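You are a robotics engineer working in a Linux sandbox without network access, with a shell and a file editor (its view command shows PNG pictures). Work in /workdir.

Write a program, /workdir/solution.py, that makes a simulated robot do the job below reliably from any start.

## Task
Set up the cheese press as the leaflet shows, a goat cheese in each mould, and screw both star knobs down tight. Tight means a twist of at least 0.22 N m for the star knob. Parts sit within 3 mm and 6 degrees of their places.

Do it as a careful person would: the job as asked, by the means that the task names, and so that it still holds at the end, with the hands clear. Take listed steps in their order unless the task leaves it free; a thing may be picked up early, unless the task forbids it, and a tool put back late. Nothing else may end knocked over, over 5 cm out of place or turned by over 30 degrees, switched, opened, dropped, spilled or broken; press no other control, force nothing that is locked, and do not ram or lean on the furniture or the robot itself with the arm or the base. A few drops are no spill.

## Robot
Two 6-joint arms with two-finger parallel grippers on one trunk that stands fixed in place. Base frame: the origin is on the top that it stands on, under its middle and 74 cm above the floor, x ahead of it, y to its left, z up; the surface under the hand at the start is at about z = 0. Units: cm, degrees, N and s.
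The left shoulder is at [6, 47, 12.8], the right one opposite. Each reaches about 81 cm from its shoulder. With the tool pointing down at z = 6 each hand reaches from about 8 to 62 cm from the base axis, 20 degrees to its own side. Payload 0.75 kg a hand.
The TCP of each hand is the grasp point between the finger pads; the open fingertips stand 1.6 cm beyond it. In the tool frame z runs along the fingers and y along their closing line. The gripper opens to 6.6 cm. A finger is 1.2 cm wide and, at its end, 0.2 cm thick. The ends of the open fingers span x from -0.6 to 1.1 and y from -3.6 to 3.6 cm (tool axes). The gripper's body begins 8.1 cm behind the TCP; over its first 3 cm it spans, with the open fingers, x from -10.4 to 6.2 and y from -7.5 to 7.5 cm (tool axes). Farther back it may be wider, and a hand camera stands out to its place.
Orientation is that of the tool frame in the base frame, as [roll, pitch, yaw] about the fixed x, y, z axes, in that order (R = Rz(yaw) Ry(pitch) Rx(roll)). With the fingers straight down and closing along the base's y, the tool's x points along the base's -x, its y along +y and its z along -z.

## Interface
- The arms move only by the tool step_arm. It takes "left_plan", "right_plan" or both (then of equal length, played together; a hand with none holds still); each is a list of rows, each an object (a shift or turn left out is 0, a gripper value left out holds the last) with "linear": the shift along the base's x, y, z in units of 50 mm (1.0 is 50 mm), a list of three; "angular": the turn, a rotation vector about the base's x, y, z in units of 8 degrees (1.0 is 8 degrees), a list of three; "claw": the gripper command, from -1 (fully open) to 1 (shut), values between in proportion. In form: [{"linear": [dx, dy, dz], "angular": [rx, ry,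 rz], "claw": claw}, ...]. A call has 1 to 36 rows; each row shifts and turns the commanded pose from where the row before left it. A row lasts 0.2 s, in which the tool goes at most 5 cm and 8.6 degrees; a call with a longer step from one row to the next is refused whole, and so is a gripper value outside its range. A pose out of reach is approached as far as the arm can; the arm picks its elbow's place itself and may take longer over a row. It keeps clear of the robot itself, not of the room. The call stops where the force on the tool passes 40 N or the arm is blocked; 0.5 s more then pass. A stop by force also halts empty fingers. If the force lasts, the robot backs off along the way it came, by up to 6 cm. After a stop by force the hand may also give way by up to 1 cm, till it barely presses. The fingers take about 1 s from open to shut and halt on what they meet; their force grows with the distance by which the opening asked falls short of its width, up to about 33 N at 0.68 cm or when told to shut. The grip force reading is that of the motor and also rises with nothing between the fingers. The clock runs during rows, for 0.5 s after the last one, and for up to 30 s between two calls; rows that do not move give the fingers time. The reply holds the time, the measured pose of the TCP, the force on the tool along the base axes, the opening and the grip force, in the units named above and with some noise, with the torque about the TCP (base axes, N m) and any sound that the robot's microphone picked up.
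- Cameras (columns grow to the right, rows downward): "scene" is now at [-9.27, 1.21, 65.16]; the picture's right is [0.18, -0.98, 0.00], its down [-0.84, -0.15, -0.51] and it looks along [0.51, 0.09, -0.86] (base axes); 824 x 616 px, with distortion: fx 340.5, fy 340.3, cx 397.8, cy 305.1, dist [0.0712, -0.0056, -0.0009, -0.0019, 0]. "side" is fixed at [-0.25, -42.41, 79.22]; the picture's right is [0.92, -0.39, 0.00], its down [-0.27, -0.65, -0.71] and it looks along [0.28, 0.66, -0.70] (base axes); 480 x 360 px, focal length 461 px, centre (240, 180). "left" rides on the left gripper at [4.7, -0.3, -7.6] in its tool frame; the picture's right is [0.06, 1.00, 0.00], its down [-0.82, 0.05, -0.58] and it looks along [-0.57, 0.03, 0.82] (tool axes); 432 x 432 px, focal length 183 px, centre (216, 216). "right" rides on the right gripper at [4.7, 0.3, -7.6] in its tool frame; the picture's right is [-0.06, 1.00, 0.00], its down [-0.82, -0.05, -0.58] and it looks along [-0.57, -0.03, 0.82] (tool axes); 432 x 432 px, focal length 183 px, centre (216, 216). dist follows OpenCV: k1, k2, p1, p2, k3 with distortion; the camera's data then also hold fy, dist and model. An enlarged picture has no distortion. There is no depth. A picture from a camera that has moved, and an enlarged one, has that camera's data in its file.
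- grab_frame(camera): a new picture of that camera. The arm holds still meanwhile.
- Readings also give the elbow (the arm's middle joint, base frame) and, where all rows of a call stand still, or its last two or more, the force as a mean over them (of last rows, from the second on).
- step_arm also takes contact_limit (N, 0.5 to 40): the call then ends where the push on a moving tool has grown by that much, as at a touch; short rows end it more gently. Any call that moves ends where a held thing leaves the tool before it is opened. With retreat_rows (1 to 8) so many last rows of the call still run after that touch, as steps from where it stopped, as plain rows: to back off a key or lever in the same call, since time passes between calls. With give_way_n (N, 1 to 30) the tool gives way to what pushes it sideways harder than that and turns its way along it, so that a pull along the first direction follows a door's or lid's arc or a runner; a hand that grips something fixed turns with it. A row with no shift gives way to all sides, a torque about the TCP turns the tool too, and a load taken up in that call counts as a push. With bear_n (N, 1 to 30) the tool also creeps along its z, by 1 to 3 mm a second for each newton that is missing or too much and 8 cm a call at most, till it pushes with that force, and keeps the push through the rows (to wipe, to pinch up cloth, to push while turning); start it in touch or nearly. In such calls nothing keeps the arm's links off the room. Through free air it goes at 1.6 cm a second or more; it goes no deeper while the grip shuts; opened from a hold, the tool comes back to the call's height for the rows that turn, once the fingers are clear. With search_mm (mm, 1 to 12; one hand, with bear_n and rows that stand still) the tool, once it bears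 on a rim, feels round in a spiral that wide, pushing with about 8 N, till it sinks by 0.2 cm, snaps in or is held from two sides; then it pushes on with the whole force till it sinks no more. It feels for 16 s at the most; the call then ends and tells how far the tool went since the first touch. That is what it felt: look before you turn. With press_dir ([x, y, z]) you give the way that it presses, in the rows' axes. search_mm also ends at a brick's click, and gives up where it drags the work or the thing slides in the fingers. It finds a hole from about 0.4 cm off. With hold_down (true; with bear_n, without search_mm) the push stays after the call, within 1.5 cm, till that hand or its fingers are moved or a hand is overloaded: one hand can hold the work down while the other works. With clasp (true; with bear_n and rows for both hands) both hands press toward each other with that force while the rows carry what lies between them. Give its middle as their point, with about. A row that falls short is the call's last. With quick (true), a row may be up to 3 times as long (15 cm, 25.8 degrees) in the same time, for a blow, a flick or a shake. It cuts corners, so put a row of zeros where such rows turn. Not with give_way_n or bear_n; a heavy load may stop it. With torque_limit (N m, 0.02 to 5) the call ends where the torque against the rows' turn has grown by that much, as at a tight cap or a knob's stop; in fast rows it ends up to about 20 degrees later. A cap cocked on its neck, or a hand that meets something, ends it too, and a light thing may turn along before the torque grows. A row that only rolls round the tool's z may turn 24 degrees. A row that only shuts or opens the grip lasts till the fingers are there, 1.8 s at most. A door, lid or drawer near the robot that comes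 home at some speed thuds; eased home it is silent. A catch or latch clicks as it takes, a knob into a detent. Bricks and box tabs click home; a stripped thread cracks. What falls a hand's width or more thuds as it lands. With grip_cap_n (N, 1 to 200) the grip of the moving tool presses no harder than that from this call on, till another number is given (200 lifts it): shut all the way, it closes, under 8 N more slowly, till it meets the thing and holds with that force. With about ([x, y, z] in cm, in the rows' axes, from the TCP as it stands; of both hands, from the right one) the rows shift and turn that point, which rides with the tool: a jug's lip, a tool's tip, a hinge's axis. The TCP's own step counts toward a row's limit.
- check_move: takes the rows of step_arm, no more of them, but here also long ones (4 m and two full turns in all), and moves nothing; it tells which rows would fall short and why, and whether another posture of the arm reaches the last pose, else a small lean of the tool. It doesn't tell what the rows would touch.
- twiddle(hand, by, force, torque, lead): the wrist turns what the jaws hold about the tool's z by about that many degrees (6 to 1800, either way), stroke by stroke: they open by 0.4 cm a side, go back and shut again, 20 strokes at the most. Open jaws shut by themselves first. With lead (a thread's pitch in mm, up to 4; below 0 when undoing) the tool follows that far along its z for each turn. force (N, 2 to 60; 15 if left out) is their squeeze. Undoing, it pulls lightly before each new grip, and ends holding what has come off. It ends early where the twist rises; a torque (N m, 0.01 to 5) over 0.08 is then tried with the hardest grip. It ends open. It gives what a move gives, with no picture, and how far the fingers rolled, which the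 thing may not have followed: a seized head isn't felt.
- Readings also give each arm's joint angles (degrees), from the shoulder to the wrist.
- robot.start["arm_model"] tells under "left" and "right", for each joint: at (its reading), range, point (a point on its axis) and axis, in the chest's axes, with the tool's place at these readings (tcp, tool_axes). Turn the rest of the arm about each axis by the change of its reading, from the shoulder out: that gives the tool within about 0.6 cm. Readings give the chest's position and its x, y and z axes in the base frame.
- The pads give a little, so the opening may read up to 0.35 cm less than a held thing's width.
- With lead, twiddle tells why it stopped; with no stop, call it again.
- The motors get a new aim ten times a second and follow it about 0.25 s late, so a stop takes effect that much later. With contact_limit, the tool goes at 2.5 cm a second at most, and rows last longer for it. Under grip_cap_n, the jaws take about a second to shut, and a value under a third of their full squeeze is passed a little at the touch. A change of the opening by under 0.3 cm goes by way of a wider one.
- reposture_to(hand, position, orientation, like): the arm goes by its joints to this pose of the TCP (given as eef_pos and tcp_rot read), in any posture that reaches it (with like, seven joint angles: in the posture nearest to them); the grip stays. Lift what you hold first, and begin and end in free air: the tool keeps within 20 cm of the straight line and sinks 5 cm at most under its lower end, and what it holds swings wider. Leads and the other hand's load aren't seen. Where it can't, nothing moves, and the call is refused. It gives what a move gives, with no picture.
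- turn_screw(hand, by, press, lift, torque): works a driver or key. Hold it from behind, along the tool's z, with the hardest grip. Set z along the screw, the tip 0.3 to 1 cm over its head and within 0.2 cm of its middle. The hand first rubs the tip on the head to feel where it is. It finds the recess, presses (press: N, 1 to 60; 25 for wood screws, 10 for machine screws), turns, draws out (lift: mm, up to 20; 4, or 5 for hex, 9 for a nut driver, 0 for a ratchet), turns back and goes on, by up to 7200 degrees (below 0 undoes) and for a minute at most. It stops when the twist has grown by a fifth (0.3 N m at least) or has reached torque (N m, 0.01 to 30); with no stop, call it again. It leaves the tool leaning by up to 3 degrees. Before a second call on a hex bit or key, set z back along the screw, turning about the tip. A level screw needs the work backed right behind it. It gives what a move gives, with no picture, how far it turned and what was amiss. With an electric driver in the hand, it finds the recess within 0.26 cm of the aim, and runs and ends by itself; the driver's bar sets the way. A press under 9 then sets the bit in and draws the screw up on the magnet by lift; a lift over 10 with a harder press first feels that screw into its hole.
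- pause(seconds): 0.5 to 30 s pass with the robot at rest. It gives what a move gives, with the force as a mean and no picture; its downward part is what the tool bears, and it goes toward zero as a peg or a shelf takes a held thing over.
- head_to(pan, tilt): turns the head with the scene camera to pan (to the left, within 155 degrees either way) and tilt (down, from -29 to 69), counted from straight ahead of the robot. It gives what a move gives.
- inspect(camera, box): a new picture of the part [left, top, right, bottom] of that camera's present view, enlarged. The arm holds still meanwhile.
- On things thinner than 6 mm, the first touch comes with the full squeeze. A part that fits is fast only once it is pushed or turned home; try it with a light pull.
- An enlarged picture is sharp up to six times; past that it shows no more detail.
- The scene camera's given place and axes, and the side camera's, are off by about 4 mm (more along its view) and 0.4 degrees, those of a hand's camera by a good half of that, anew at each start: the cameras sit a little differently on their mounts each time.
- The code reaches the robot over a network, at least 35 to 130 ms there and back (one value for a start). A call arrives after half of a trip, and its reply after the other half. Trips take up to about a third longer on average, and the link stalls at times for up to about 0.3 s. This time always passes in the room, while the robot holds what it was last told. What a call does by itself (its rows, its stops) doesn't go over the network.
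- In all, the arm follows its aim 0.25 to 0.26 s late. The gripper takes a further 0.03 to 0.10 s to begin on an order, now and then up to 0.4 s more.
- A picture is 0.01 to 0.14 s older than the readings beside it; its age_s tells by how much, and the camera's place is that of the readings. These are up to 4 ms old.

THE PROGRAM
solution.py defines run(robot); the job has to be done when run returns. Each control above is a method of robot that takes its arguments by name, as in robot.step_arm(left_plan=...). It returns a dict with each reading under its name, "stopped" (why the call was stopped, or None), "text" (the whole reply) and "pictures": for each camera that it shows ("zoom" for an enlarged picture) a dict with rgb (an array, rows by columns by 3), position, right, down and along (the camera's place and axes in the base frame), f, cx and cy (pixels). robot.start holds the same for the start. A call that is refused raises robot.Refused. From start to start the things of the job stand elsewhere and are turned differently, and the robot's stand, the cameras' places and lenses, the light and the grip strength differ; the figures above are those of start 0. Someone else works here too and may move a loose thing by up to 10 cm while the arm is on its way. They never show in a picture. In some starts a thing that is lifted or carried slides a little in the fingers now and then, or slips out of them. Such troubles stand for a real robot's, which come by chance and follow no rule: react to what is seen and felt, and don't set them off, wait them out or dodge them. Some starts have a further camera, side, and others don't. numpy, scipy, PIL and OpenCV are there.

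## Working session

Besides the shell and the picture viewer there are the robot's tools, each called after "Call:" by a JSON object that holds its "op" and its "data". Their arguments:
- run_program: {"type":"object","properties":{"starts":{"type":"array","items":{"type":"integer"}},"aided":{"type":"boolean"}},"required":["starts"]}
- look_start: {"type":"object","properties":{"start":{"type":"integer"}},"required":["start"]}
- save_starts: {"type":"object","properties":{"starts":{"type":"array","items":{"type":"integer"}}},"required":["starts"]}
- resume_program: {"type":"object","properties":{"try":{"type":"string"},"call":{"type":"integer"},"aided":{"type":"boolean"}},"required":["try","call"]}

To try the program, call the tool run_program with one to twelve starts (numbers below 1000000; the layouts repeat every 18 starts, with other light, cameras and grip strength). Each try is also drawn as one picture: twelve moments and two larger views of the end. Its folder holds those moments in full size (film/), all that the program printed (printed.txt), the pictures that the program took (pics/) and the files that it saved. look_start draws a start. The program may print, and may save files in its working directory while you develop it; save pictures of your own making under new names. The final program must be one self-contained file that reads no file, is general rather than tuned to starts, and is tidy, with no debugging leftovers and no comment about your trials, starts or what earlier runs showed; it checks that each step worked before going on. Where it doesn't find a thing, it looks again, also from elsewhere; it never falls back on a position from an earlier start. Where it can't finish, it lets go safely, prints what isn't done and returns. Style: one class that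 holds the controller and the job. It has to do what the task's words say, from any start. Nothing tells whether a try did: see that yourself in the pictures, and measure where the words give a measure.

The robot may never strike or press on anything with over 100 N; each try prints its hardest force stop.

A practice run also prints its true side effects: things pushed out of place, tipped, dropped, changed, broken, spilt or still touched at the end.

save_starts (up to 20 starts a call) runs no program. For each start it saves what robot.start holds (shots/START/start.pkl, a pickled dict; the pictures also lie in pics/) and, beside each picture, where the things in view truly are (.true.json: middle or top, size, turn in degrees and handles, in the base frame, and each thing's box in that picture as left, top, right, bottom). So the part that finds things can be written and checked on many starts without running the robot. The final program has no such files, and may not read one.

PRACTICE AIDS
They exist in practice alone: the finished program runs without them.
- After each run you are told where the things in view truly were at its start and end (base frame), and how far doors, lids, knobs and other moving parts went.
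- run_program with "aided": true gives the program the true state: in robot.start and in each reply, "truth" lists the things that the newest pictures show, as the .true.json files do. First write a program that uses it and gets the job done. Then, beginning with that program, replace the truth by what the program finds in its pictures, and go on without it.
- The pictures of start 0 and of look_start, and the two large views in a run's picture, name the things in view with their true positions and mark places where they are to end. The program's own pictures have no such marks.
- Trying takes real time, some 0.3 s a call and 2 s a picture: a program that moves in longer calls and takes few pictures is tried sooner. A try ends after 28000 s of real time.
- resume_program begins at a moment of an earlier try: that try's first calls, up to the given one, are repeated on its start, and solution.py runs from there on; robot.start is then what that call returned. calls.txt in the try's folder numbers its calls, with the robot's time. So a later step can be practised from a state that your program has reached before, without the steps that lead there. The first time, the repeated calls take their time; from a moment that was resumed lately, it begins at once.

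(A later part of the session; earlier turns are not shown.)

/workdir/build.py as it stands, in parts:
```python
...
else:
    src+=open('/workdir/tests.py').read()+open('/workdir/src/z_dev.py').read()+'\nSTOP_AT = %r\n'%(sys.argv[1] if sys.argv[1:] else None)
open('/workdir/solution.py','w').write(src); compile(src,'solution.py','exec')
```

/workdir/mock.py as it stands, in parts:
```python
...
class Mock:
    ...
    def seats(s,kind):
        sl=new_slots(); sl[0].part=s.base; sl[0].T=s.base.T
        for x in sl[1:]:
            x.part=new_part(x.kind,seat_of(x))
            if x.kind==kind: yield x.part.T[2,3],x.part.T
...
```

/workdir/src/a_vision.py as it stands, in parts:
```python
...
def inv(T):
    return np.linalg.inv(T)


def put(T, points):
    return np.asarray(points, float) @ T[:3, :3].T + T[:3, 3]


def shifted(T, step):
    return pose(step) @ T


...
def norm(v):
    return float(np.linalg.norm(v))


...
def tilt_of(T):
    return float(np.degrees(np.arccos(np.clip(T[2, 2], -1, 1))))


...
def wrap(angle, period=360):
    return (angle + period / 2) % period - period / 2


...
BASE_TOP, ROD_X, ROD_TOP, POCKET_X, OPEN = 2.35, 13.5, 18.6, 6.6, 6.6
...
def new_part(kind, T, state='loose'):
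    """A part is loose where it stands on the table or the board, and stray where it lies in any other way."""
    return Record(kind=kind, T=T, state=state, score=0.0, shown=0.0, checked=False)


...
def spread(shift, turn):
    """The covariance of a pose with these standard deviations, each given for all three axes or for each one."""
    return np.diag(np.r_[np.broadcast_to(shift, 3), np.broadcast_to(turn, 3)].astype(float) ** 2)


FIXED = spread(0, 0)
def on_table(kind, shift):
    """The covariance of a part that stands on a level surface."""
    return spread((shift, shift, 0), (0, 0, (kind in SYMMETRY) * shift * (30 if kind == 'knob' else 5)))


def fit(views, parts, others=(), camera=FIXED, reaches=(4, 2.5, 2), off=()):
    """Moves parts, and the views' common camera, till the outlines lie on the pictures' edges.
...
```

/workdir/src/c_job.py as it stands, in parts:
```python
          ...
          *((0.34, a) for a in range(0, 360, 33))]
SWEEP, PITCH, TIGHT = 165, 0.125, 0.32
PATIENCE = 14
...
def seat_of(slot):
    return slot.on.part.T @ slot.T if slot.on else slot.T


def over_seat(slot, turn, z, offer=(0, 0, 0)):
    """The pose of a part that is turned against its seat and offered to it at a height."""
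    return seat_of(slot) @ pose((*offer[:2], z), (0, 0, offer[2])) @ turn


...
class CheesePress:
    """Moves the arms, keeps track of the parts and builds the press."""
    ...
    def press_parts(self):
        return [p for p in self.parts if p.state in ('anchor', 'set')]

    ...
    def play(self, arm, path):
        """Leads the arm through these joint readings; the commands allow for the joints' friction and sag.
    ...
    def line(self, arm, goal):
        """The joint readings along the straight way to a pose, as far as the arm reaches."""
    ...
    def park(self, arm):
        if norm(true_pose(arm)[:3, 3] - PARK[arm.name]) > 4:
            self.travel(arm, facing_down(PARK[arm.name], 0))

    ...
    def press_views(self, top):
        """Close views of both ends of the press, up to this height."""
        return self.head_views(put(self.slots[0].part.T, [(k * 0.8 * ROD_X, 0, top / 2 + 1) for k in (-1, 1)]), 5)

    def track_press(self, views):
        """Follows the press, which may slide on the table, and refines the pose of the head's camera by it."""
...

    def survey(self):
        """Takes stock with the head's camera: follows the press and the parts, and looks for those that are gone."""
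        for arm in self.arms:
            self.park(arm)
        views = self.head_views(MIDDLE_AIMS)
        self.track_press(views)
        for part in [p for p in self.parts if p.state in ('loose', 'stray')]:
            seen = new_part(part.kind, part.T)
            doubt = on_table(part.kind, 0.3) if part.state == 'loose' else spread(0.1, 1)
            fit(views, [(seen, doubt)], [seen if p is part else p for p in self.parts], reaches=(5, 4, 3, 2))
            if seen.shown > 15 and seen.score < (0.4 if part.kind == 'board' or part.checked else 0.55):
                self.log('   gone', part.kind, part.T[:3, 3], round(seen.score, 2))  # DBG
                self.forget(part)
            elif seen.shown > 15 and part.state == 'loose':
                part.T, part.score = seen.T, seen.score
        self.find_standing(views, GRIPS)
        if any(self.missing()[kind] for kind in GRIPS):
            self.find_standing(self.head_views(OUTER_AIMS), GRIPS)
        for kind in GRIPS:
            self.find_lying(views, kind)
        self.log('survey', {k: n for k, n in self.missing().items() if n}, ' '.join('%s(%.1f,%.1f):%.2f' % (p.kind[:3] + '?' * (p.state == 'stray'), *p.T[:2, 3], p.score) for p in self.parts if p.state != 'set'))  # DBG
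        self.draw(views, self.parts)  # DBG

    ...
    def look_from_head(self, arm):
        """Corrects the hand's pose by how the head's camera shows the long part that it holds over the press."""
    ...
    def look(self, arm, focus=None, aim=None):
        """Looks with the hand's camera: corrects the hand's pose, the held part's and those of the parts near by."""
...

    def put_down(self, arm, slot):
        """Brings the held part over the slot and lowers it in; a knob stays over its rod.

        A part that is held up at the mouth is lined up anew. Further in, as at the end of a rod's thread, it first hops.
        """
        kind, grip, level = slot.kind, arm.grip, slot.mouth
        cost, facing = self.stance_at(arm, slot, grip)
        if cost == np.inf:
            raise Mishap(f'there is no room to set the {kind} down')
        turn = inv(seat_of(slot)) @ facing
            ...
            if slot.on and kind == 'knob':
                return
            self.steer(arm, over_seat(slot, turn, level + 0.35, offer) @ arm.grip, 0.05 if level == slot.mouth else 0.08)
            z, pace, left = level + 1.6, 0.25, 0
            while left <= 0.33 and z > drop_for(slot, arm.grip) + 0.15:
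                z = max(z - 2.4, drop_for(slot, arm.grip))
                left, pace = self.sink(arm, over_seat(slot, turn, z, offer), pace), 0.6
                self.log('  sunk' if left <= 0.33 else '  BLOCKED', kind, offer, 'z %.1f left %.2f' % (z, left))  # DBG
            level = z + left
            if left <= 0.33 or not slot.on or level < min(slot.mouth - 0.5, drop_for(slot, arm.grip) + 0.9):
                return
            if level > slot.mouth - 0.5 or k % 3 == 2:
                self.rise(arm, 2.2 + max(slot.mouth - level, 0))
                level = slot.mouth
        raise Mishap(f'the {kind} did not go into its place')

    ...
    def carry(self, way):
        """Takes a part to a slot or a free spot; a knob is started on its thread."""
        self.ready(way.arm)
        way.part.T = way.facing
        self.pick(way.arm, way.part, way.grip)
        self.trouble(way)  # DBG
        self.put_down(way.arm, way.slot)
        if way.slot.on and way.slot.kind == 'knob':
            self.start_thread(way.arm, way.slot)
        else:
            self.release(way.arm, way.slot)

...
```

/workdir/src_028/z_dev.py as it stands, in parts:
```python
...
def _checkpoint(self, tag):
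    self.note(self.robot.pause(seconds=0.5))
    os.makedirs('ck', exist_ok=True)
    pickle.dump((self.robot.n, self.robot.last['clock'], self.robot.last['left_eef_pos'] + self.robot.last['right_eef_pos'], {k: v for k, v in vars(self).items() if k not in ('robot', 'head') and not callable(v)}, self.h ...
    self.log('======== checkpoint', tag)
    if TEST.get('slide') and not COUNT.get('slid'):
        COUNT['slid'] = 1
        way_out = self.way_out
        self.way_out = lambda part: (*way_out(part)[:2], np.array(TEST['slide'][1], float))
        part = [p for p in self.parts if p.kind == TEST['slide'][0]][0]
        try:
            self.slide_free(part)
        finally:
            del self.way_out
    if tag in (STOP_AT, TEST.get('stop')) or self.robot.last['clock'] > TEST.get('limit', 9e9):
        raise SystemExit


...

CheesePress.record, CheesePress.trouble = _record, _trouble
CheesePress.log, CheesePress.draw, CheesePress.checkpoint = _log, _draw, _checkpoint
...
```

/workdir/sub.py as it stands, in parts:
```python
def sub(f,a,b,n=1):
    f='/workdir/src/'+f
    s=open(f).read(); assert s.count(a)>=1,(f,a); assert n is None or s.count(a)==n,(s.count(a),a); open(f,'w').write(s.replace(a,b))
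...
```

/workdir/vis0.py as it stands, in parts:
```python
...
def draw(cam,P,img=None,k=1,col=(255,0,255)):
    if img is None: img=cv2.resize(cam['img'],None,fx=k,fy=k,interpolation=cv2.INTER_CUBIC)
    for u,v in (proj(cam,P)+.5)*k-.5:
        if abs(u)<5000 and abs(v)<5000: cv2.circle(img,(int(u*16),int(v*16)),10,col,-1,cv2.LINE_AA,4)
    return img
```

```bash
cd /workdir; cat sub.py; cat build.py; cat > e70.py <<'EOF'
from sub import sub
f='src/c_job.py'
sub(f,'''    def survey(self):
''','''    def gauge_press(self):
        """Measures where the plate and the moulds sit within the play of their seats."""
        views = self.press_views(ROD_TOP)
        self.track_press(views)
        before = [(p, p.T) for p in self.press_parts() if p.kind in NESTING]
        fit(views, [(p, on_table(p.kind, 0.08)) for p, _ in before], self.parts, reaches=(4, 3, 2))
        self.log('   gauge', *['%s %s>%s %.2f/%d' % (p.kind[:2], self.local(T), self.local(p.T), p.score, p.shown) for p, T in before])  # DBG
        for part, T in before:
            if part.score < 0.45:
                part.T = T

    def survey(self):
''')
sub(f,'''    def put_down(self, arm, slot):
''','''    def centre(self, arm, slot, turn):
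        """Shifts a held plate or mould, within the play of its seat, toward its place over the base, lest errors add up."""
        goal = over_seat(slot, turn, 0.25)
        self.log('  centre0', slot.kind, arm.name, self.local(arm.held.T))  # DBG
        if slot.kind == 'plate':
            self.look_from_head(arm)
        else:
            self.look(arm)
            goal = shifted(over_seat(slot, turn, 0.25), np.clip((seat_of(slot.on) - slot.on.part.T)[:3, 3], -0.05, 0.05) * (1, 1, 0))
        goal = over_seat(slot, turn, 0.25) if slot.kind == 'plate' else goal
        self.log('  centre1', slot.kind, arm.name, self.local(arm.held.T), self.local(goal))  # DBG
        for k in range(8):
            if norm((arm.held.T - goal)[:2, 3]) < 0.035 + 0.005 * k:
                break
            self.play(arm, self.line(arm, goal @ arm.grip))
        self.log('  centre2', slot.kind, k, self.local(arm.held.T), 'z %.2f tilt %.1f' % ((arm.held.T - goal)[2, 3] + 0.25, tilt_of(arm.held.T)))  # DBG
        self.peek(arm)  # DBG

    def put_down(self, arm, slot):
''')
sub(f,'''            level = z + left
''','''            level = z + left
            if left <= 0.33 and slot.on and kind in NESTING:
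                self.centre(arm, slot, turn)
''')
sub(f,'''        self.trouble(way)  # DBG
''','''        self.trouble(way)  # DBG
        if way.slot.on and way.slot.on.kind in NESTING:
            self.gauge_press()
''')
sub(f,'''SWEEP, PITCH, TIGHT''','''NESTING = ('plate', 'mould')
SWEEP, PITCH, TIGHT''')
f='src/z_dev.py'
sub(f,'''    if tag in (STOP_AT''','''    if tag == 'bar' and STOP_AT == 'bar':
        for arm in self.arms:
            self.park(arm)
        self.gauge_press()
        views = self.press_views(ROD_TOP)
        self.draw(views, self.press_parts())
    if tag in (STOP_AT''')
sub(f,'''CheesePress.record, CheesePress.trouble''','''def _local(self, T):
    x = put(inv(self.slots[0].part.T), T[:3, 3])
    return np.array([wrap(-x[0], 6.6), x[1]])


def _peek(self, arm):
    part = new_part(arm.held.kind, arm.held.T)
    views = self.press_views(ROD_TOP)
    fit(views, [(self.slots[0].part, FIXED)], self.parts, spread(0.3, 0.25), (4, 3, 2))
    fit(views, [(part, on_table(part.kind, 0.1))], [p for p in self.parts if p is not arm.held] + [part], reaches=(4, 3, 2))
    self.log('  peek', self.local(part.T), round(part.score, 2), round(part.shown))
    self.draw(views, [part])


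CheesePress.local, CheesePress.peek = _local, _peek
CheesePress.record, CheesePress.trouble''')
EOF
python3 e70.py && python3 build.py bar && timeout 100 python3 mock.py 3 | tail -5
```

```text
def sub(f,a,b,n=1):
    f='/workdir/src/'+f
    s=open(f).read(); assert s.count(a)>=1,(f,a); assert n is None or s.count(a)==n,(s.count(a),a); open(f,'w').write(s.replace(a,b))
def cut(f,a,b,new):
    f='/workdir/src/'+f
    s=open(f).read(); i=s.index(a); j=s.index(b,i) if b else len(s); open(f,'w').write(s[:i]+new+s[j:])
import sys
src=''.join(open('/workdir/src/'+f).read() for f in ('a_vision.py','a2_find.py','b_arm.py','c_job.py'))
if sys.argv[1:2]==['final']:
    src=''.join(l for l in src.splitlines(True) if '# DBG' not in l)
else:
    src+=open('/workdir/tests.py').read()+open('/workdir/src/z_dev.py').read()+'\nSTOP_AT = %r\n'%(sys.argv[1] if sys.argv[1:] else None)
open('/workdir/solution.py','w').write(src); compile(src,'solution.py','exec')
Traceback (most recent call last):
  File "/workdir/e70.py", line 3, in <module>
    sub(f,'''    def survey(self):
    ~~~^^^^^^^^^^^^^^^^^^^^^^^^^^^
    ''','''    def gauge_press(self):
    ^^^^^^^^^^^^^^^^^^^^^^^^^^^^^^^^^
    ...<10 lines>...
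        def survey(self):
        ^^^^^^^^^^^^^^^^^
    ''')
    ^^^^
  File "/workdir/sub.py", line 3, in sub
    s=open(f).read(); assert s.count(a)>=1,(f,a); assert n is None or s.count(a)==n,(s.count(a),a); open(f,'w').write(s.replace(a,b))
      ~~~~^^^
FileNotFoundError: [Errno 2] No such file or directory: '/workdir/src/src/c_job.py'
```

```bash
cd /workdir; sed -i "s#f='src/#f='#" e70.py; python3 e70.py && python3 build.py bar && cat mock.py | head -70; timeout 200 python3 mock.py 3 | tail -5
```

```text
"""offline mock robot: python3 mock.py LAYOUT [trouble...]"""
import sys,os,pickle,glob,time
import numpy as np, cv2
L=int(sys.argv[1]); TROUBLE=sys.argv[2:]
d=f'/workdir/mock/{L}'; os.system(f'rm -rf {d}'); os.makedirs(d); os.chdir(d)
exec(compile(open('/workdir/solution.py').read(),'solution.py','exec'))
rng=np.random.default_rng(L)
COL={'base':'wood','bar':'wood','plate':'teal','mould':'grey','cheese':'cream','follower':'yellow','spring':'red','knob':'grey','collar':'grey','board':'blue'}
def colour(name): return np.exp(np.log(np.array([165,150,135.]))+np.linalg.solve(HUE_AXES,HUES[name]))
def cast(s,o,D,bore):
    n=len(D); o=o-(s.x,0,0); D=np.where(np.abs(D)<1e-7,1e-7,D)
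    a,b=(s.z0-o[2])/D[:,2],(s.z1-o[2])/D[:,2]; t0,t1=np.minimum(a,b),np.maximum(a,b); N=np.tile([0,0,1.],(n,1))*np.sign(-D[:,2:])
    if s.half:
        for k in(0,1):
            a,b=(-s.half[k]-o[k])/D[:,k],(s.half[k]-o[k])/D[:,k]; lo=np.minimum(a,b); m=lo>t0
            N[m]=np.eye(3)[k]*np.sign(-D[m,k:k+1]); t0=np.maximum(t0,lo); t1=np.minimum(t1,np.maximum(a,b))
        return np.where((t0<t1)&(t0>0),t0,np.inf),N
    if not s.lines:
        t=np.full(n,np.inf)
        for j,u in enumerate(np.linspace(0,1,14)):
            tt=t0+u*(t1-t0); P=o+tt[:,None]*D; m=(np.hypot(P[:,0],P[:,1])<s.r+.19*np.cos(6*np.arctan2(P[:,1],P[:,0])))&np.isinf(t)
            t[m]=tt[m]
            if j: N[m]=P[m]*(1,1,0)/s.r
        return t,N
    A=(D[:,:2]**2).sum(1); B=D[:,:2]@o[:2]
    def roots(r):
        q=B*B-A*(o[:2]@o[:2]-r*r); w=np.sqrt(np.maximum(q,0)); return np.where(q>0,(-B-w)/A,np.inf),np.where(q>0,(-B+w)/A,-np.inf)
    a,b=roots(s.r); m=(a>t0)&np.isfinite(a); N[m]=(o+a[m,None]*D[m])*(1,1,0)/s.r; t0=np.maximum(t0,a); t1=np.minimum(t1,b)
    if bore:
        a,b=roots(bore); m=(a<t0)&(t0<b); t0=np.where(m,b,t0); N[m]=-(o+b[m,None]*D[m])*(1,1,0)/bore
    return np.where((t0<t1)&(t0>0),t0,np.inf),N
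class Mock:
    class Refused(Exception): pass
    def __init__(s):
        st=pickle.load(open(f'/workdir/shots/{L}/start.pkl','rb')); s.st=st; s.clock=0.
        c=pickle.load(open(sorted(glob.glob(f'/workdir/runs/015_start{L}/ck/*.pkl'))[0],'rb'))
        s.parts=[new_part(p.kind,p.T) for p in c[3]['parts']]; s.base=s.parts[0]
        _print({k:n-sum(p.kind==k for p in s.parts) for k,n in WANTED.items()})
        for p in s.parts: p.turns=None
        s.arms={}
        for n in('left','right'):
            a=new_arm(n,st['arm_model'][n],st['chest position']); a.q=np.array(st[n+'_joint angles'])[JOINTS]; a.opening=6.6
            a.errors[:14]=rng.normal(size=14)*ARM_SPREAD[:14]*.6; a.cmd=chain(a,a.q-play_of(a,a.q)[1])[0]; a.twist=0
            a.mount0=inv(chain(a,a.q)[0])@new_view(st['pictures'][n]).T; a.mount=shifted(a.mount0,rng.normal(size=3)*.15); a.qc=a.q-play_of(a,a.q)[1]
            s.arms[n]=a
        s.eye0=new_view(st['pictures']['scene']).T; s.eye=moved(s.eye0,rng.normal(size=6)*.3)
        s.start={**st,**s.reply()}; s.picks=0
    def reply(s,stopped=None):
        r=dict(clock=s.clock,stopped=stopped,text='')
        for n,a in s.arms.items():
            T=chain(a,a.q)[0]; r[n+'_eef_pos']=T[:3,3].round(2).tolist(); r[n+'_tcp_rot']=Rotation.from_matrix(T[:3,:3]).as_euler('xyz',degrees=True).round(1).tolist()
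            r[n+'_joint angles']=np.insert(a.q,2,0).round(1).tolist(); r[n+'_opening']=a.opening; r[n+'_torque']=[0,0,a.twist]; r[n+'_contact_force']=[0,0,0]; r[n+'_finger_force']=0
        return r
    def pause(s,seconds): s.clock+=seconds; return s.reply()
    def head_to(s,pan,tilt): return s.reply()
    def drop(s,p):
        for z,T in s.seats(p.kind):
            if norm((p.T-T)[:2,3])<.6 and -.8<p.T[2,3]-z<(3.5 if p.kind=='cheese' else 1) and tilt_of(p.T)<10:
                _print('  mock: set',p.kind,(p.T-T)[:3,3].round(2),round(tilt_of(p.T),1)); p.T=upright(p.T,T[:3,3]); return
        _print('  mock: table',p.kind,p.T[:3,3].round(2),round(lowest(p),2),round(tilt_of(p.T),1))
        if tilt_of(p.T)<45: p.T=upright(p.T,p.T[:3,3])
        elif 75<tilt_of(p.T)<105: p.T=pose(p.T[:3,3],(0,0,np.degrees(np.arctan2(p.T[1,2],p.T[0,2]))))@pose(turn=(0,90,0))
        p.T=shifted(p.T,(0,0,-lowest(p)))
    def seats(s,kind):
        sl=new_slots(); sl[0].part=s.base; sl[0].T=s.base.T
        for x in sl[1:]:
            x.part=new_part(x.kind,seat_of(x))
            if x.kind==kind: yield x.part.T[2,3],x.part.T
    def step_arm(s,left_plan=None,right_plan=None,torque_limit=None,grip_cap_n=None):
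        a=s.arms['left' if left_plan else 'right']; rows=left_plan or right_plan; assert 1<=len(rows)<=36; s.clock+=.6; a.twist=0
  mock: pick 9 follower [0.15 0.01 1.09]
  mock: set follower [ 0.01 -0.06 -0.02] 0.9
  mock: pick 10 follower [ 0.54 -0.02  1.33]
  mock: set follower [-0.16 -0.13  0.23] 0.3
done 353.3999999999956 63.84064960479736
```

```bash
cd /workdir; grep -E "centre|gauge|peek|Trace|Error|MISHAP" mock/3/log.txt | cut -c1-220
```

```text
  43   39   centre0 plate left [-0.01 -0.03]
  45   39   centre1 plate left [-0.01 -0.02] [-0. -0.]
  45   39   centre2 plate 0 [-0.01 -0.02] z 0.08 tilt 0.1
  47   39   peek [ 0.01 -0.02] 1.0 64
  70   59    gauge pl [0.11 0.1 ]>[-0.04 -0.04] 0.88/353
  82   69   centre0 mould left [-0.06 -0.01]
  83   69   centre1 mould left [-0.07  0.03] [-0.01  0.02]
  84   70   centre2 mould 1 [-0.02  0.02] z 0.20 tilt 0.0
  86   70   peek [-0.02  0.02] 0.0 0
 109   91    gauge pl [-0.02 -0.11]>[-0.06 -0.04] 0.96/273 mo [-0.03 -0.05]>[-0.03 -0.01] 0.85/157
 121  102   centre0 mould left [-0.08 -0.05]
 122  102   centre1 mould left [-0.07 -0.07] [-0.01 -0.02]
 123  103   centre2 mould 1 [ 0.01 -0.01] z 0.22 tilt 0.1
 125  103   peek [ 0.01 -0.01] 0.0 0
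 148  123    gauge pl [-0.04 -0.08]>[-0.07 -0.02] 0.93/149 mo [-0.03 -0.05]>[-0.03 -0.01] 0.85/157 mo [-0.05 -0.08]>[-0.06 -0.05] 0.84/224
 160  135   centre0 mould left [-0.08 -0.05]
 161  135   centre1 mould left [-0.1  -0.06] [-0.03 -0.04]
 162  136   centre2 mould 1 [-0.04 -0.05] z 0.23 tilt 0.0
 164  136   peek [-0.04 -0.05] 0.0 0
 185  154    gauge pl [-0.09 -0.03]>[ 0.01 -0.02] 0.87/71 mo [-0.03 -0.01]>[-0.03 -0.01] 0.85/157 mo [-0.05 -0.05]>[-0.06 -0.06] 0.84/224 mo [-0.07 -0.08]>[-0.1  -0.11] 0.86/154
 224  189    gauge pl [ 0.03 -0.08]>[ 0.02 -0.02] 0.87/71 mo [-0.02 -0.04]>[-0.03 -0.01] 0.83/157 mo [-0.04 -0.07]>[-0.06 -0.06] 0.83/224 mo [-0.1  -0.11]>[-0.1  -0.11] 0.86/154
 263  222    gauge pl [-0.03 -0.06]>[ 0.02 -0.02] 0.87/71 mo [-0.02 -0.04]>[-0.03 -0.01] 0.83/157 mo [-0.04 -0.07]>[-0.06 -0.06] 0.81/224 mo [-0.07 -0.09]>[-0.1  -0.11] 0.86/154
 303  257    gauge pl [-0.03 -0.02]>[ 0.02 -0.02] 0.89/71 mo [-0.03 -0.01]>[-0.03 -0.01] 0.83/157 mo [-0.05 -0.05]>[-0.06 -0.06] 0.81/224 mo [-0.06 -0.07]>[-0.1  -0.11] 0.82/154
 341  293    gauge pl [-0.02 -0.05]>[ 0.02 -0.02] 0.89/71 mo [-0.   -0.02]>[-0.03 -0.01] 0.81/157 mo [-0.07 -0.04]>[-0.06 -0.06] 0.82/224 mo [-0.1  -0.11]>[-0.1  -0.11] 0.82/154
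 379  329    gauge pl [-0.   -0.06]>[ 0.02 -0.02] 0.89/71 mo [-0.04 -0.03]>[-0.03 -0.01] 0.81/157 mo [-0.05 -0.07]>[-0.06 -0.06] 0.79/224 mo [-0.08 -0.12]>[-0.1  -0.11] 0.82/154
 403  353    gauge pl [-0.05 -0.01]>[ 0.02 -0.02] 0.89/71 mo [-0.03 -0.01]>[-0.03 -0.01] 0.80/157 mo [-0.06 -0.05]>[-0.06 -0.06] 0.79/224 mo [-0.08 -0.05]>[-0.1  -0.11] 0.79/149
```

Call:
{"op": "run_program", "data": {"starts": [212,213,214,215,216,217,218,219,220,221,222,223]}}

```text
start 212: the program ran to its end; ended at 447 s after 478 calls; force stops 0; side effects: none; picture: runs/029_start212/film.png
truly, at the start (base frame, cm): press base middle [21.9, 1.3, 9.4], turned -87.0 degrees; drain plate middle [33.6, -1.4, 1.5], turned -86.0 degrees; cheese mould middle [10.9, 25.5, 2.8], turned -115.0 degrees; goat cheese middle [15.0, 36.4, 3.1], turned -90.0 degrees; follower middle [20.6, 49.2, 2.0], turned -66.0 degrees; cheese mould middle [20.2, 22.4, 2.8], turned -98.0 degrees; goat cheese middle [23.0, 36.3, 3.1], turned -90.0 degrees; follower middle [28.9, 46.9, 2.0], turned -120.0 degrees; cheese mould middle [35.1, 25.5, 2.8], turned -86.0 degrees; goat cheese middle [31.0, 36.3, 3.1], turned -90.0 degrees; follower middle [42.8, 47.6, 2.0], turned -121.0 degrees; press bar middle [46.3, 4.0, 0.8], turned -87.0 degrees; spring collar middle [31.6, -19.2, 0.4], turned -119.0 degrees; spring collar middle [40.7, 1.2, 0.4], turned -87.0 degrees; spring middle [38.9, 14.8, 1.8], turned -86.0 degrees; spring collar middle [40.7, -6.3, 0.4], turned -84.0 degrees
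truly, at the end (base frame, cm): press base middle [21.9, 1.3, 9.4], turned -87.0 degrees; drain plate middle [22.0, 1.4, 3.9], turned -87.0 degrees; cheese mould middle [22.3, -5.1, 5.6], turned -82.0 degrees; goat cheese middle [21.6, 7.8, 5.1], turned -145.0 degrees; follower middle [21.6, 7.9, 9.0], turned -122.0 degrees; cheese mould middle [21.6, 7.9, 5.6], turned -125.0 degrees; goat cheese middle [22.4, -5.1, 5.1], turned -128.0 degrees; follower middle [22.3, -5.1, 9.0], turned 169.0 degrees; cheese mould middle [22.0, 1.4, 5.6], turned -115.0 degrees; goat cheese middle [22.1, 1.5, 5.1], turned -117.0 degrees; follower middle [22.0, 1.5, 9.0], turned 153.0 degrees; press bar middle [46.3, 4.0, 0.8], turned -87.0 degrees; spring collar middle [31.6, -19.2, 0.4], turned -119.0 degrees; spring collar middle [40.7, 1.2, 0.4], turned -87.0 degrees; spring middle [38.9, 14.8, 1.8], turned -86.0 degrees; spring collar middle [40.7, -6.3, 0.4], turned -84.0 degrees

start 213: the program ran to its end; ended at 451 s after 474 calls; force stops 0; side effects: none; picture: runs/029_start213/film.png
truly, at the start (base frame, cm): press base middle [20.2, 5.6, 9.4], turned -82.0 degrees; drain plate middle [34.1, -1.0, 1.5], turned -93.0 degrees; cheese mould middle [20.7, 27.0, 2.8], turned -86.0 degrees; goat cheese middle [17.2, 35.9, 3.1], turned -90.0 degrees; follower middle [21.6, 50.0, 2.0], turned -78.0 degrees; cheese mould middle [28.2, 27.3, 2.8], turned -95.0 degrees; goat cheese middle [25.2, 36.0, 3.1], turned -90.0 degrees; follower middle [29.9, 45.3, 2.0], turned -107.0 degrees; cheese mould middle [38.6, 25.8, 2.8], turned -93.0 degrees; goat cheese middle [33.2, 36.0, 3.1], turned -90.0 degrees; follower middle [37.1, 49.2, 2.0], turned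 -70.0 degrees; press bar middle [45.7, 4.3, 0.8], turned -90.0 degrees; spring collar middle [35.1, -16.9, 0.4], turned -91.0 degrees; spring collar middle [40.9, 2.5, 0.4], turned -90.0 degrees; spring middle [41.0, 13.7, 1.8], turned -99.0 degrees; spring collar middle [40.9, -3.4, 0.4], turned -93.0 degrees
truly, at the end (base frame, cm): press base middle [20.2, 5.6, 9.4], turned -82.0 degrees; drain plate middle [20.2, 5.6, 3.9], turned -82.0 degrees; cheese mould middle [19.3, 12.2, 5.6], turned -78.0 degrees; goat cheese middle [20.1, 5.8, 5.1], turned -114.0 degrees; follower middle [20.1, 5.7, 9.0], turned -160.0 degrees; cheese mould middle [20.1, 5.7, 5.6], turned -118.0 degrees; goat cheese middle [21.0, -0.7, 5.1], turned -125.0 degrees; follower middle [21.1, -0.8, 9.0], turned -173.0 degrees; cheese mould middle [21.1, -0.8, 5.6], turned -100.0 degrees; goat cheese middle [19.3, 12.2, 5.1], turned -130.0 degrees; follower middle [19.3, 12.3, 9.0], turned -123.0 degrees; press bar middle [45.7, 4.3, 0.8], turned -90.0 degrees; spring collar middle [35.1, -16.9, 0.4], turned -91.0 degrees; spring collar middle [40.9, 2.5, 0.4], turned -90.0 degrees; spring middle [41.0, 13.7, 1.8], turned -99.0 degrees; spring collar middle [40.9, -3.4, 0.4], turned -93.0 degrees

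start 214: the program ran to its end; ended at 428 s after 474 calls; force stops 0; side effects: none; picture: runs/029_start214/film.png
truly, at the start (base frame, cm): press base middle [21.7, 3.9, 9.4], turned -98.0 degrees; drain plate middle [38.7, 2.5, 1.5], turned -86.0 degrees; cheese mould middle [21.0, 26.9, 2.8], turned -69.0 degrees; goat cheese middle [25.5, 36.0, 3.1], turned -90.0 degrees; follower middle [21.4, 46.6, 2.0], turned -94.0 degrees; cheese mould middle [33.9, 26.3, 2.8], turned -85.0 degrees; goat cheese middle [33.5, 36.0, 3.1], turned -90.0 degrees; follower middle [30.3, 46.1, 2.0], turned -88.0 degrees; cheese mould middle [44.3, 25.8, 2.8], turned -120.0 degrees; goat cheese middle [41.5, 36.0, 3.1], turned -90.0 degrees; follower middle [51.7, 33.4, 2.0], turned -81.0 degrees; press bar middle [52.0, 4.5, 0.8], turned -90.0 degrees; spring collar middle [38.5, -21.1, 0.4], turned -74.0 degrees; spring collar middle [46.0, 3.4, 0.4], turned -104.0 degrees; spring middle [45.1, 13.3, 1.8], turned -86.0 degrees; spring collar middle [36.5, -13.4, 0.4], turned -101.0 degrees
truly, at the end (base frame, cm): press base middle [21.7, 3.9, 9.4], turned -98.0 degrees; drain plate middle [21.7, 4.0, 3.9], turned -99.0 degrees; cheese mould middle [22.6, 10.6, 5.6], turned -92.0 degrees; goat cheese middle [21.6, 4.2, 5.1], turned -127.0 degrees; follower middle [21.6, 4.1, 9.0], turned -163.0 degrees; cheese mould middle [21.7, 4.0, 5.6], turned -123.0 degrees; goat cheese middle [22.6, 10.5, 5.1], turned -146.0 degrees; follower middle [22.6, 10.5, 9.0], turned -142.0 degrees; cheese mould middle [20.7, -2.5, 5.6], turned -145.0 degrees; goat cheese middle [20.8, -2.4, 5.1], turned -148.0 degrees; follower middle [20.7, -2.5, 9.0],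 turned -138.0 degrees; press bar middle [52.0, 4.5, 0.8], turned -90.0 degrees; spring collar middle [38.5, -21.1, 0.4], turned -74.0 degrees; spring collar middle [46.0, 3.4, 0.4], turned -104.0 degrees; spring middle [45.1, 13.3, 1.8], turned -86.0 degrees; spring collar middle [36.5, -13.4, 0.4], turned -101.0 degrees

start 215: the program ran to its end; ended at 562 s after 558 calls; force stops 0; side effects: none; picture: runs/029_start215/film.png
truly, at the start (base frame, cm): press base middle [22.6, 0.8, 9.4], turned -91.0 degrees; drain plate middle [34.0, -1.6, 1.5], turned -88.0 degrees; cheese mould middle [21.2, 21.8, 2.8], turned -90.0 degrees; goat cheese middle [21.4, 35.6, 3.1], turned -88.0 degrees; follower middle [20.4, 49.4, 2.0], turned -113.0 degrees; cheese mould middle [28.5, 26.2, 2.8], turned -82.0 degrees; goat cheese middle [29.4, 35.9, 3.1], turned -88.0 degrees; follower middle [27.5, 47.5, 2.0], turned -88.0 degrees; cheese mould middle [41.0, 25.1, 2.8], turned -83.0 degrees; goat cheese middle [37.4, 36.3, 3.1], turned -88.0 degrees; follower middle [34.4, 50.6, 2.0], turned -86.0 degrees; press bar middle [47.0, 4.5, 0.8], turned -90.0 degrees; spring collar middle [33.5, -18.4, 0.4], turned -109.0 degrees; spring collar middle [41.2, 3.6, 0.4], turned -80.0 degrees; spring middle [30.9, 20.2, 1.8], turned -60.0 degrees; spring collar middle [41.8, -1.1, 0.4], turned -91.0 degrees
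truly, at the end (base frame, cm): press base middle [22.6, 0.8, 9.4], turned -91.0 degrees; drain plate middle [22.6, 0.7, 3.9], turned -91.0 degrees; cheese mould middle [22.5, -5.9, 5.6], turned -151.0 degrees; goat cheese middle [22.3, -5.9, 5.1], turned -132.0 degrees; follower middle [22.5, -5.9, 9.0], turned 32.0 degrees; cheese mould middle [22.6, 0.7, 5.6], turned -128.0 degrees; goat cheese middle [22.5, 0.5, 5.1], turned -132.0 degrees; follower middle [22.8, 7.5, 9.0], turned -149.0 degrees; cheese mould middle [22.8, 7.4, 5.6], turned -113.0 degrees; goat cheese middle [22.8, 7.3, 5.1], turned -133.0 degrees; follower middle [22.6, 0.6, 9.0], turned 157.0 degrees; press bar middle [47.0, 4.5, 0.8], turned -90.0 degrees; spring collar middle [33.5, -18.4, 0.4], turned -109.0 degrees; spring collar middle [41.2, 3.6, 0.4], turned -80.0 degrees; spring middle [30.9, 20.2, 1.8], turned -60.0 degrees; spring collar middle [41.8, -1.1, 0.4], turned -91.0 degrees

start 216: the program ran to its end; ended at 491 s after 505 calls; force stops 0; side effects: none; picture: runs/029_start216/film.png
truly, at the start (base frame, cm): press base middle [19.7, 5.5, 9.4], turned -80.0 degrees; drain plate middle [34.2, -1.7, 1.5], turned -90.0 degrees; cheese mould middle [10.8, 29.1, 2.8], turned -74.0 degrees; goat cheese middle [22.7, 36.6, 3.1], turned -92.0 degrees; follower middle [20.2, 46.2, 2.0], turned -99.0 degrees; cheese mould middle [28.9, 26.7, 2.8], turned -84.0 degrees; goat cheese middle [30.7, 36.4, 3.1], turned -92.0 degrees; follower middle [27.7, 45.9, 2.0], turned -78.0 degrees; cheese mould middle [36.3, 24.8, 2.8], turned -91.0 degrees; goat cheese middle [38.7, 36.2, 3.1], turned -92.0 degrees; follower middle [38.7, 47.2, 2.0], turned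 -85.0 degrees; press bar middle [46.3, 4.5, 0.8], turned -92.0 degrees; spring collar middle [38.2, -16.7, 0.4], turned -108.0 degrees; spring collar middle [40.7, 3.9, 0.4], turned -96.0 degrees; spring middle [37.2, 16.7, 1.8], turned -79.0 degrees; spring collar middle [40.9, -1.2, 0.4], turned -99.0 degrees
truly, at the end (base frame, cm): press base middle [19.7, 5.5, 9.4], turned -80.0 degrees; drain plate middle [19.7, 5.5, 3.9], turned -80.0 degrees; cheese mould middle [20.9, -0.9, 5.6], turned -35.0 degrees; goat cheese middle [21.0, -0.8, 5.1], turned -139.0 degrees; follower middle [18.4, 12.0, 9.0], turned -149.0 degrees; cheese mould middle [18.4, 12.1, 5.6], turned -72.0 degrees; goat cheese middle [18.4, 12.2, 5.1], turned -125.0 degrees; follower middle [19.8, 5.6, 9.0], turned -142.0 degrees; cheese mould middle [19.8, 5.6, 5.6], turned -142.0 degrees; goat cheese middle [19.9, 5.7, 5.1], turned -145.0 degrees; follower middle [20.9, -0.9, 9.0], turned -164.0 degrees; press bar middle [46.3, 4.5, 0.8], turned -92.0 degrees; spring collar middle [38.2, -16.7, 0.4], turned -108.0 degrees; spring collar middle [40.7, 3.9, 0.4], turned -96.0 degrees; spring middle [37.2, 16.7, 1.8], turned -79.0 degrees; spring collar middle [40.9, -1.2, 0.4], turned -99.0 degrees

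start 217: the program ran to its end; ended at 498 s after 532 calls; force stops 0; side effects: none; picture: runs/029_start217/film.png
truly, at the start (base frame, cm): press base middle [20.8, 1.6, 9.4], turned -95.0 degrees; drain plate middle [33.8, -5.1, 1.5], turned -86.0 degrees; cheese mould middle [17.3, 22.6, 2.8], turned -89.0 degrees; goat cheese middle [19.7, 36.2, 3.1], turned -90.0 degrees; follower middle [21.6, 49.6, 2.0], turned -101.0 degrees; cheese mould middle [25.3, 26.8, 2.8], turned -93.0 degrees; goat cheese middle [27.7, 36.2, 3.1], turned -90.0 degrees; follower middle [29.0, 45.4, 2.0], turned -72.0 degrees; cheese mould middle [32.9, 26.3, 2.8], turned -111.0 degrees; goat cheese middle [35.7, 36.1, 3.1], turned -90.0 degrees; follower middle [40.9, 45.9, 2.0], turned -103.0 degrees; press bar middle [46.3, 4.1, 0.8], turned -92.0 degrees; spring collar middle [40.5, -10.1, 0.4], turned -92.0 degrees; spring collar middle [40.9, 3.0, 0.4], turned -84.0 degrees; spring middle [35.2, 17.3, 1.8], turned -68.0 degrees; spring collar middle [40.7, -2.9, 0.4], turned -85.0 degrees
truly, at the end (base frame, cm): press base middle [20.8, 1.6, 9.4], turned -95.0 degrees; drain plate middle [20.9, 1.7, 3.9], turned -95.0 degrees; cheese mould middle [21.4, 8.4, 5.6], turned -51.0 degrees; goat cheese middle [21.3, 8.4, 5.1], turned -112.0 degrees; follower middle [21.4, 8.3, 9.0], turned 178.0 degrees; cheese mould middle [20.8, 1.7, 5.6], turned -98.0 degrees; goat cheese middle [20.4, -4.7, 5.1], turned -138.0 degrees; follower middle [20.7, 1.7, 9.0], turned -122.0 degrees; cheese mould middle [20.4, -4.8, 5.6], turned -132.0 degrees; goat cheese middle [20.8, 1.5, 5.1], turned -141.0 degrees; follower middle [20.4, -4.7, 9.0], turned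 176.0 degrees; press bar middle [46.3, 4.1, 0.8], turned -92.0 degrees; spring collar middle [40.5, -10.1, 0.4], turned -92.0 degrees; spring collar middle [40.9, 3.0, 0.4], turned -84.0 degrees; spring middle [35.2, 17.3, 1.8], turned -68.0 degrees; spring collar middle [40.7, -2.9, 0.4], turned -85.0 degrees

start 218: the program ran to its end; ended at 590 s after 620 calls; force stops 0; side effects: none; picture: runs/029_start218/film.png
truly, at the start (base frame, cm): press base middle [17.2, 5.8, 9.4], turned -80.0 degrees; drain plate middle [33.3, -4.4, 1.5], turned -85.0 degrees; cheese mould middle [15.6, 30.3, 2.8], turned -112.0 degrees; goat cheese middle [26.9, 35.2, 3.1], turned -87.0 degrees; follower middle [20.4, 46.5, 2.0], turned -92.0 degrees; cheese mould middle [28.0, 26.6, 2.8], turned -90.0 degrees; goat cheese middle [34.9, 35.7, 3.1], turned -87.0 degrees; follower middle [30.2, 47.5, 2.0], turned -96.0 degrees; cheese mould middle [37.6, 26.1, 2.8], turned -86.0 degrees; goat cheese middle [42.9, 36.1, 3.1], turned -87.0 degrees; follower middle [37.4, 47.7, 2.0], turned -67.0 degrees; press bar middle [46.2, 5.4, 0.8], turned -89.0 degrees; spring collar middle [40.8, -9.3, 0.4], turned -109.0 degrees; spring collar middle [40.7, 3.1, 0.4], turned -70.0 degrees; spring middle [37.9, 14.8, 1.8], turned -103.0 degrees; spring collar middle [40.9, -3.5, 0.4], turned -90.0 degrees
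truly, at the end (base frame, cm): press base middle [17.3, 5.8, 9.4], turned -80.0 degrees; drain plate middle [17.2, 5.8, 3.9], turned -81.0 degrees; cheese mould middle [18.3, -0.6, 5.6], turned -87.0 degrees; goat cheese middle [18.3, -0.5, 5.1], turned -137.0 degrees; follower middle [16.1, 12.4, 9.0], turned -172.0 degrees; cheese mould middle [17.1, 5.9, 5.6], turned -96.0 degrees; goat cheese middle [16.1, 12.5, 5.1], turned -124.0 degrees; follower middle [18.3, -0.5, 9.0], turned 152.0 degrees; cheese mould middle [16.2, 12.4, 5.6], turned -106.0 degrees; goat cheese middle [17.0, 6.0, 5.1], turned -154.0 degrees; follower middle [17.1, 5.9, 9.0], turned -149.0 degrees; press bar middle [46.2, 5.4, 0.8], turned -89.0 degrees; spring collar middle [40.8, -9.3, 0.4], turned -109.0 degrees; spring collar middle [40.7, 3.1, 0.4], turned -70.0 degrees; spring middle [37.9, 14.8, 1.8], turned -103.0 degrees; spring collar middle [40.9, -3.5, 0.4], turned -90.0 degrees

start 219: the program ran to its end; ended at 478 s after 490 calls; force stops 0; side effects: none; picture: runs/029_start219/film.png
truly, at the start (base frame, cm): press base middle [17.5, 4.7, 9.4], turned -108.0 degrees; drain plate middle [33.5, 0.4, 1.5], turned -87.0 degrees; cheese mould middle [18.3, 26.1, 2.8], turned -88.0 degrees; goat cheese middle [20.5, 36.0, 3.1], turned -90.0 degrees; follower middle [20.0, 45.3, 2.0], turned -52.0 degrees; cheese mould middle [26.3, 27.0, 2.8], turned -85.0 degrees; goat cheese middle [28.5, 36.0, 3.1], turned -90.0 degrees; follower middle [30.0, 47.2, 2.0], turned -87.0 degrees; cheese mould middle [36.3, 26.1, 2.8], turned -96.0 degrees; goat cheese middle [36.5, 36.0, 3.1], turned -90.0 degrees; follower middle [39.5, 49.0, 2.0], turned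 -112.0 degrees; press bar middle [46.8, 1.9, 0.8], turned -90.0 degrees; spring collar middle [37.3, -15.2, 0.4], turned -95.0 degrees; spring collar middle [41.4, 3.4, 0.4], turned -99.0 degrees; spring middle [40.3, 15.4, 1.8], turned -86.0 degrees; spring collar middle [41.1, -2.6, 0.4], turned -104.0 degrees
truly, at the end (base frame, cm): press base middle [17.5, 4.7, 9.4], turned -108.0 degrees; drain plate middle [17.5, 4.7, 3.9], turned -108.0 degrees; cheese mould middle [19.4, 11.1, 5.6], turned -133.0 degrees; goat cheese middle [19.3, 11.0, 5.1], turned -139.0 degrees; follower middle [19.3, 11.1, 9.0], turned -113.0 degrees; cheese mould middle [17.4, 4.8, 5.6], turned -133.0 degrees; goat cheese middle [17.4, 5.0, 5.1], turned -157.0 degrees; follower middle [15.4, -1.5, 9.0], turned -164.0 degrees; cheese mould middle [15.4, -1.5, 5.6], turned -128.0 degrees; goat cheese middle [15.3, -1.4, 5.1], turned -154.0 degrees; follower middle [17.4, 4.8, 9.0], turned 172.0 degrees; press bar middle [46.8, 1.9, 0.8], turned -90.0 degrees; spring collar middle [37.3, -15.2, 0.4], turned -95.0 degrees; spring collar middle [41.4, 3.4, 0.4], turned -99.0 degrees; spring middle [40.3, 15.4, 1.8], turned -86.0 degrees; spring collar middle [41.1, -2.6, 0.4], turned -104.0 degrees

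start 220: the program ran to its end; ended at 486 s after 516 calls; force stops 0; side effects: none; picture: runs/029_start220/film.png
truly, at the start (base frame, cm): press base middle [17.6, 2.6, 9.4], turned -87.0 degrees; drain plate middle [30.7, -5.6, 1.5], turned -88.0 degrees; cheese mould middle [17.7, 23.4, 2.8], turned -83.0 degrees; goat cheese middle [18.0, 35.8, 3.1], turned -91.0 degrees; follower middle [20.8, 48.4, 2.0], turned -82.0 degrees; cheese mould middle [28.9, 26.3, 2.8], turned -83.0 degrees; goat cheese middle [26.0, 35.7, 3.1], turned -91.0 degrees; follower middle [28.6, 44.8, 2.0], turned -118.0 degrees; cheese mould middle [36.5, 26.6, 2.8], turned -90.0 degrees; goat cheese middle [34.0, 35.5, 3.1], turned -91.0 degrees; follower middle [40.2, 45.2, 2.0], turned -82.0 degrees; press bar middle [46.7, 4.1, 0.8], turned -89.0 degrees; spring collar middle [38.7, -12.9, 0.4], turned -113.0 degrees; spring collar middle [39.4, 1.4, 0.4], turned -110.0 degrees; spring middle [37.2, 17.8, 1.8], turned -102.0 degrees; spring collar middle [41.2, -6.3, 0.4], turned -98.0 degrees
truly, at the end (base frame, cm): press base middle [17.6, 2.6, 9.4], turned -87.0 degrees; drain plate middle [17.6, 2.7, 3.9], turned -87.0 degrees; cheese mould middle [17.4, 9.5, 5.6], turned -9.0 degrees; goat cheese middle [17.7, 2.6, 5.1], turned -121.0 degrees; follower middle [17.4, 9.5, 9.0], turned -154.0 degrees; cheese mould middle [17.7, 2.7, 5.6], turned -96.0 degrees; goat cheese middle [17.9, -3.6, 5.1], turned -128.0 degrees; follower middle [17.7, 2.6, 9.0], turned 170.0 degrees; cheese mould middle [17.8, -3.8, 5.6], turned -101.0 degrees; goat cheese middle [17.2, 9.6, 5.1], turned -139.0 degrees; follower middle [17.8, -3.8, 9.0], turned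 -152.0 degrees; press bar middle [46.7, 4.1, 0.8], turned -89.0 degrees; spring collar middle [38.7, -12.9, 0.4], turned -113.0 degrees; spring collar middle [39.4, 1.4, 0.4], turned -110.0 degrees; spring middle [37.2, 17.8, 1.8], turned -102.0 degrees; spring collar middle [41.2, -6.3, 0.4], turned -98.0 degrees

start 221: the program ran to its end; ended at 512 s after 508 calls; force stops 0; side effects: none; picture: runs/029_start221/film.png
truly, at the start (base frame, cm): press base middle [19.4, 1.6, 9.4], turned -83.0 degrees; drain plate middle [33.5, -1.3, 1.5], turned -88.0 degrees; cheese mould middle [17.0, 25.5, 2.8], turned -123.0 degrees; goat cheese middle [20.5, 36.0, 3.1], turned -90.0 degrees; follower middle [22.0, 46.2, 2.0], turned -89.0 degrees; cheese mould middle [28.4, 27.0, 2.8], turned -77.0 degrees; goat cheese middle [28.5, 36.0, 3.1], turned -90.0 degrees; follower middle [29.7, 45.6, 2.0], turned -88.0 degrees; cheese mould middle [35.8, 22.5, 2.8], turned -88.0 degrees; goat cheese middle [36.5, 36.0, 3.1], turned -90.0 degrees; follower middle [46.9, 42.8, 2.0], turned -88.0 degrees; press bar middle [46.0, -2.2, 0.8], turned -89.0 degrees; spring collar middle [34.1, -20.5, 0.4], turned -120.0 degrees; spring collar middle [40.8, 3.3, 0.4], turned -90.0 degrees; spring middle [39.5, 12.7, 1.8], turned -98.0 degrees; spring collar middle [40.6, -3.5, 0.4], turned -94.0 degrees
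truly, at the end (base frame, cm): press base middle [19.4, 1.6, 9.4], turned -83.0 degrees; drain plate middle [19.5, 1.6, 3.9], turned -83.0 degrees; cheese mould middle [18.8, 8.3, 5.6], turned -128.0 degrees; goat cheese middle [18.8, 8.3, 5.1], turned -112.0 degrees; follower middle [19.5, 1.6, 9.0], turned -143.0 degrees; cheese mould middle [20.2, -4.8, 5.6], turned -71.0 degrees; goat cheese middle [20.1, -4.7, 5.1], turned -127.0 degrees; follower middle [20.2, -4.9, 9.0], turned -157.0 degrees; cheese mould middle [19.4, 1.6, 5.6], turned -98.0 degrees; goat cheese middle [19.5, 1.6, 5.1], turned -146.0 degrees; follower middle [18.8, 8.2, 9.0], turned -142.0 degrees; press bar middle [46.0, -2.2, 0.8], turned -89.0 degrees; spring collar middle [34.1, -20.5, 0.4], turned -120.0 degrees; spring collar middle [40.8, 3.3, 0.4], turned -90.0 degrees; spring middle [39.5, 12.7, 1.8], turned -98.0 degrees; spring collar middle [40.6, -3.5, 0.4], turned -94.0 degrees

start 222: the program ran to its end; ended at 434 s after 495 calls; force stops 0; side effects: none; picture: runs/029_start222/film.png
truly, at the start (base frame, cm): press base middle [17.4, 5.9, 9.4], turned -89.0 degrees; drain plate middle [32.9, 2.2, 1.5], turned -100.0 degrees; cheese mould middle [18.2, 26.3, 2.8], turned -87.0 degrees; goat cheese middle [20.6, 35.1, 3.1], turned -88.0 degrees; follower middle [19.4, 44.6, 2.0], turned -109.0 degrees; cheese mould middle [29.2, 26.1, 2.8], turned -84.0 degrees; goat cheese middle [28.6, 35.4, 3.1], turned -88.0 degrees; follower middle [28.5, 45.4, 2.0], turned -113.0 degrees; cheese mould middle [36.5, 26.6, 2.8], turned -90.0 degrees; goat cheese middle [36.6, 35.6, 3.1], turned -88.0 degrees; follower middle [47.6, 41.1, 2.0], turned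 -103.0 degrees; press bar middle [46.1, -0.6, 0.8], turned -90.0 degrees; spring collar middle [34.5, -20.8, 0.4], turned -65.0 degrees; spring collar middle [40.9, 2.5, 0.4], turned -90.0 degrees; spring middle [40.5, 15.4, 1.8], turned -94.0 degrees; spring collar middle [40.8, -5.4, 0.4], turned -88.0 degrees
truly, at the end (base frame, cm): press base middle [17.4, 5.9, 9.4], turned -89.0 degrees; drain plate middle [17.5, 6.0, 3.9], turned -89.0 degrees; cheese mould middle [17.4, 12.7, 5.6], turned -88.0 degrees; goat cheese middle [17.4, 6.2, 5.1], turned -120.0 degrees; follower middle [17.3, 12.7, 9.0], turned -168.0 degrees; cheese mould middle [17.7, -0.5, 5.6], turned -100.0 degrees; goat cheese middle [17.7, -0.4, 5.1], turned -116.0 degrees; follower middle [17.7, -0.5, 9.0], turned 175.0 degrees; cheese mould middle [17.4, 6.1, 5.6], turned -121.0 degrees; goat cheese middle [17.5, 12.6, 5.1], turned -136.0 degrees; follower middle [17.4, 6.0, 9.0], turned -177.0 degrees; press bar middle [46.1, -0.6, 0.8], turned -90.0 degrees; spring collar middle [34.5, -20.8, 0.4], turned -65.0 degrees; spring collar middle [40.9, 2.5, 0.4], turned -90.0 degrees; spring middle [40.5, 15.4, 1.8], turned -94.0 degrees; spring collar middle [40.8, -5.4, 0.4], turned -88.0 degrees

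start 223: the program ran to its end; ended at 439 s after 491 calls; force stops 0; side effects: none; picture: runs/029_start223/film.png
truly, at the start (base frame, cm): press base middle [18.1, 4.7, 9.4], turned -103.0 degrees; drain plate middle [33.2, 1.6, 1.5], turned -95.0 degrees; cheese mould middle [14.7, 26.8, 2.8], turned -104.0 degrees; goat cheese middle [24.2, 35.5, 3.1], turned -87.0 degrees; follower middle [14.8, 35.8, 2.0], turned -77.0 degrees; cheese mould middle [29.1, 26.3, 2.8], turned -93.0 degrees; goat cheese middle [32.2, 35.9, 3.1], turned -87.0 degrees; follower middle [20.5, 47.0, 2.0], turned -90.0 degrees; cheese mould middle [39.8, 26.3, 2.8], turned -98.0 degrees; goat cheese middle [40.2, 36.4, 3.1], turned -87.0 degrees; follower middle [36.3, 46.6, 2.0], turned -76.0 degrees; press bar middle [47.0, 4.5, 0.8], turned -90.0 degrees; spring collar middle [39.3, -15.7, 0.4], turned -73.0 degrees; spring collar middle [40.5, 3.2, 0.4], turned -86.0 degrees; spring middle [36.8, 17.4, 1.8], turned -119.0 degrees; spring collar middle [41.5, -6.1, 0.4], turned -78.0 degrees
truly, at the end (base frame, cm): press base middle [18.1, 4.7, 9.4], turned -103.0 degrees; drain plate middle [18.1, 4.7, 3.9], turned -103.0 degrees; cheese mould middle [19.7, 11.2, 5.6], turned -88.0 degrees; goat cheese middle [16.4, -1.8, 5.1], turned -145.0 degrees; follower middle [19.7, 11.2, 9.0], turned -90.0 degrees; cheese mould middle [18.0, 4.8, 5.6], turned -121.0 degrees; goat cheese middle [19.6, 11.1, 5.1], turned -129.0 degrees; follower middle [18.0, 4.8, 9.0], turned -120.0 degrees; cheese mould middle [16.5, -1.7, 5.6], turned -127.0 degrees; goat cheese middle [18.1, 4.6, 5.1], turned -146.0 degrees; follower middle [16.5, -1.6, 9.0],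 turned -163.0 degrees; press bar middle [47.0, 4.5, 0.8], turned -90.0 degrees; spring collar middle [39.3, -15.7, 0.4], turned -73.0 degrees; spring collar middle [40.5, 3.2, 0.4], turned -86.0 degrees; spring middle [36.8, 17.4, 1.8], turned -119.0 degrees; spring collar middle [41.5, -6.1, 0.4], turned -78.0 degrees
```

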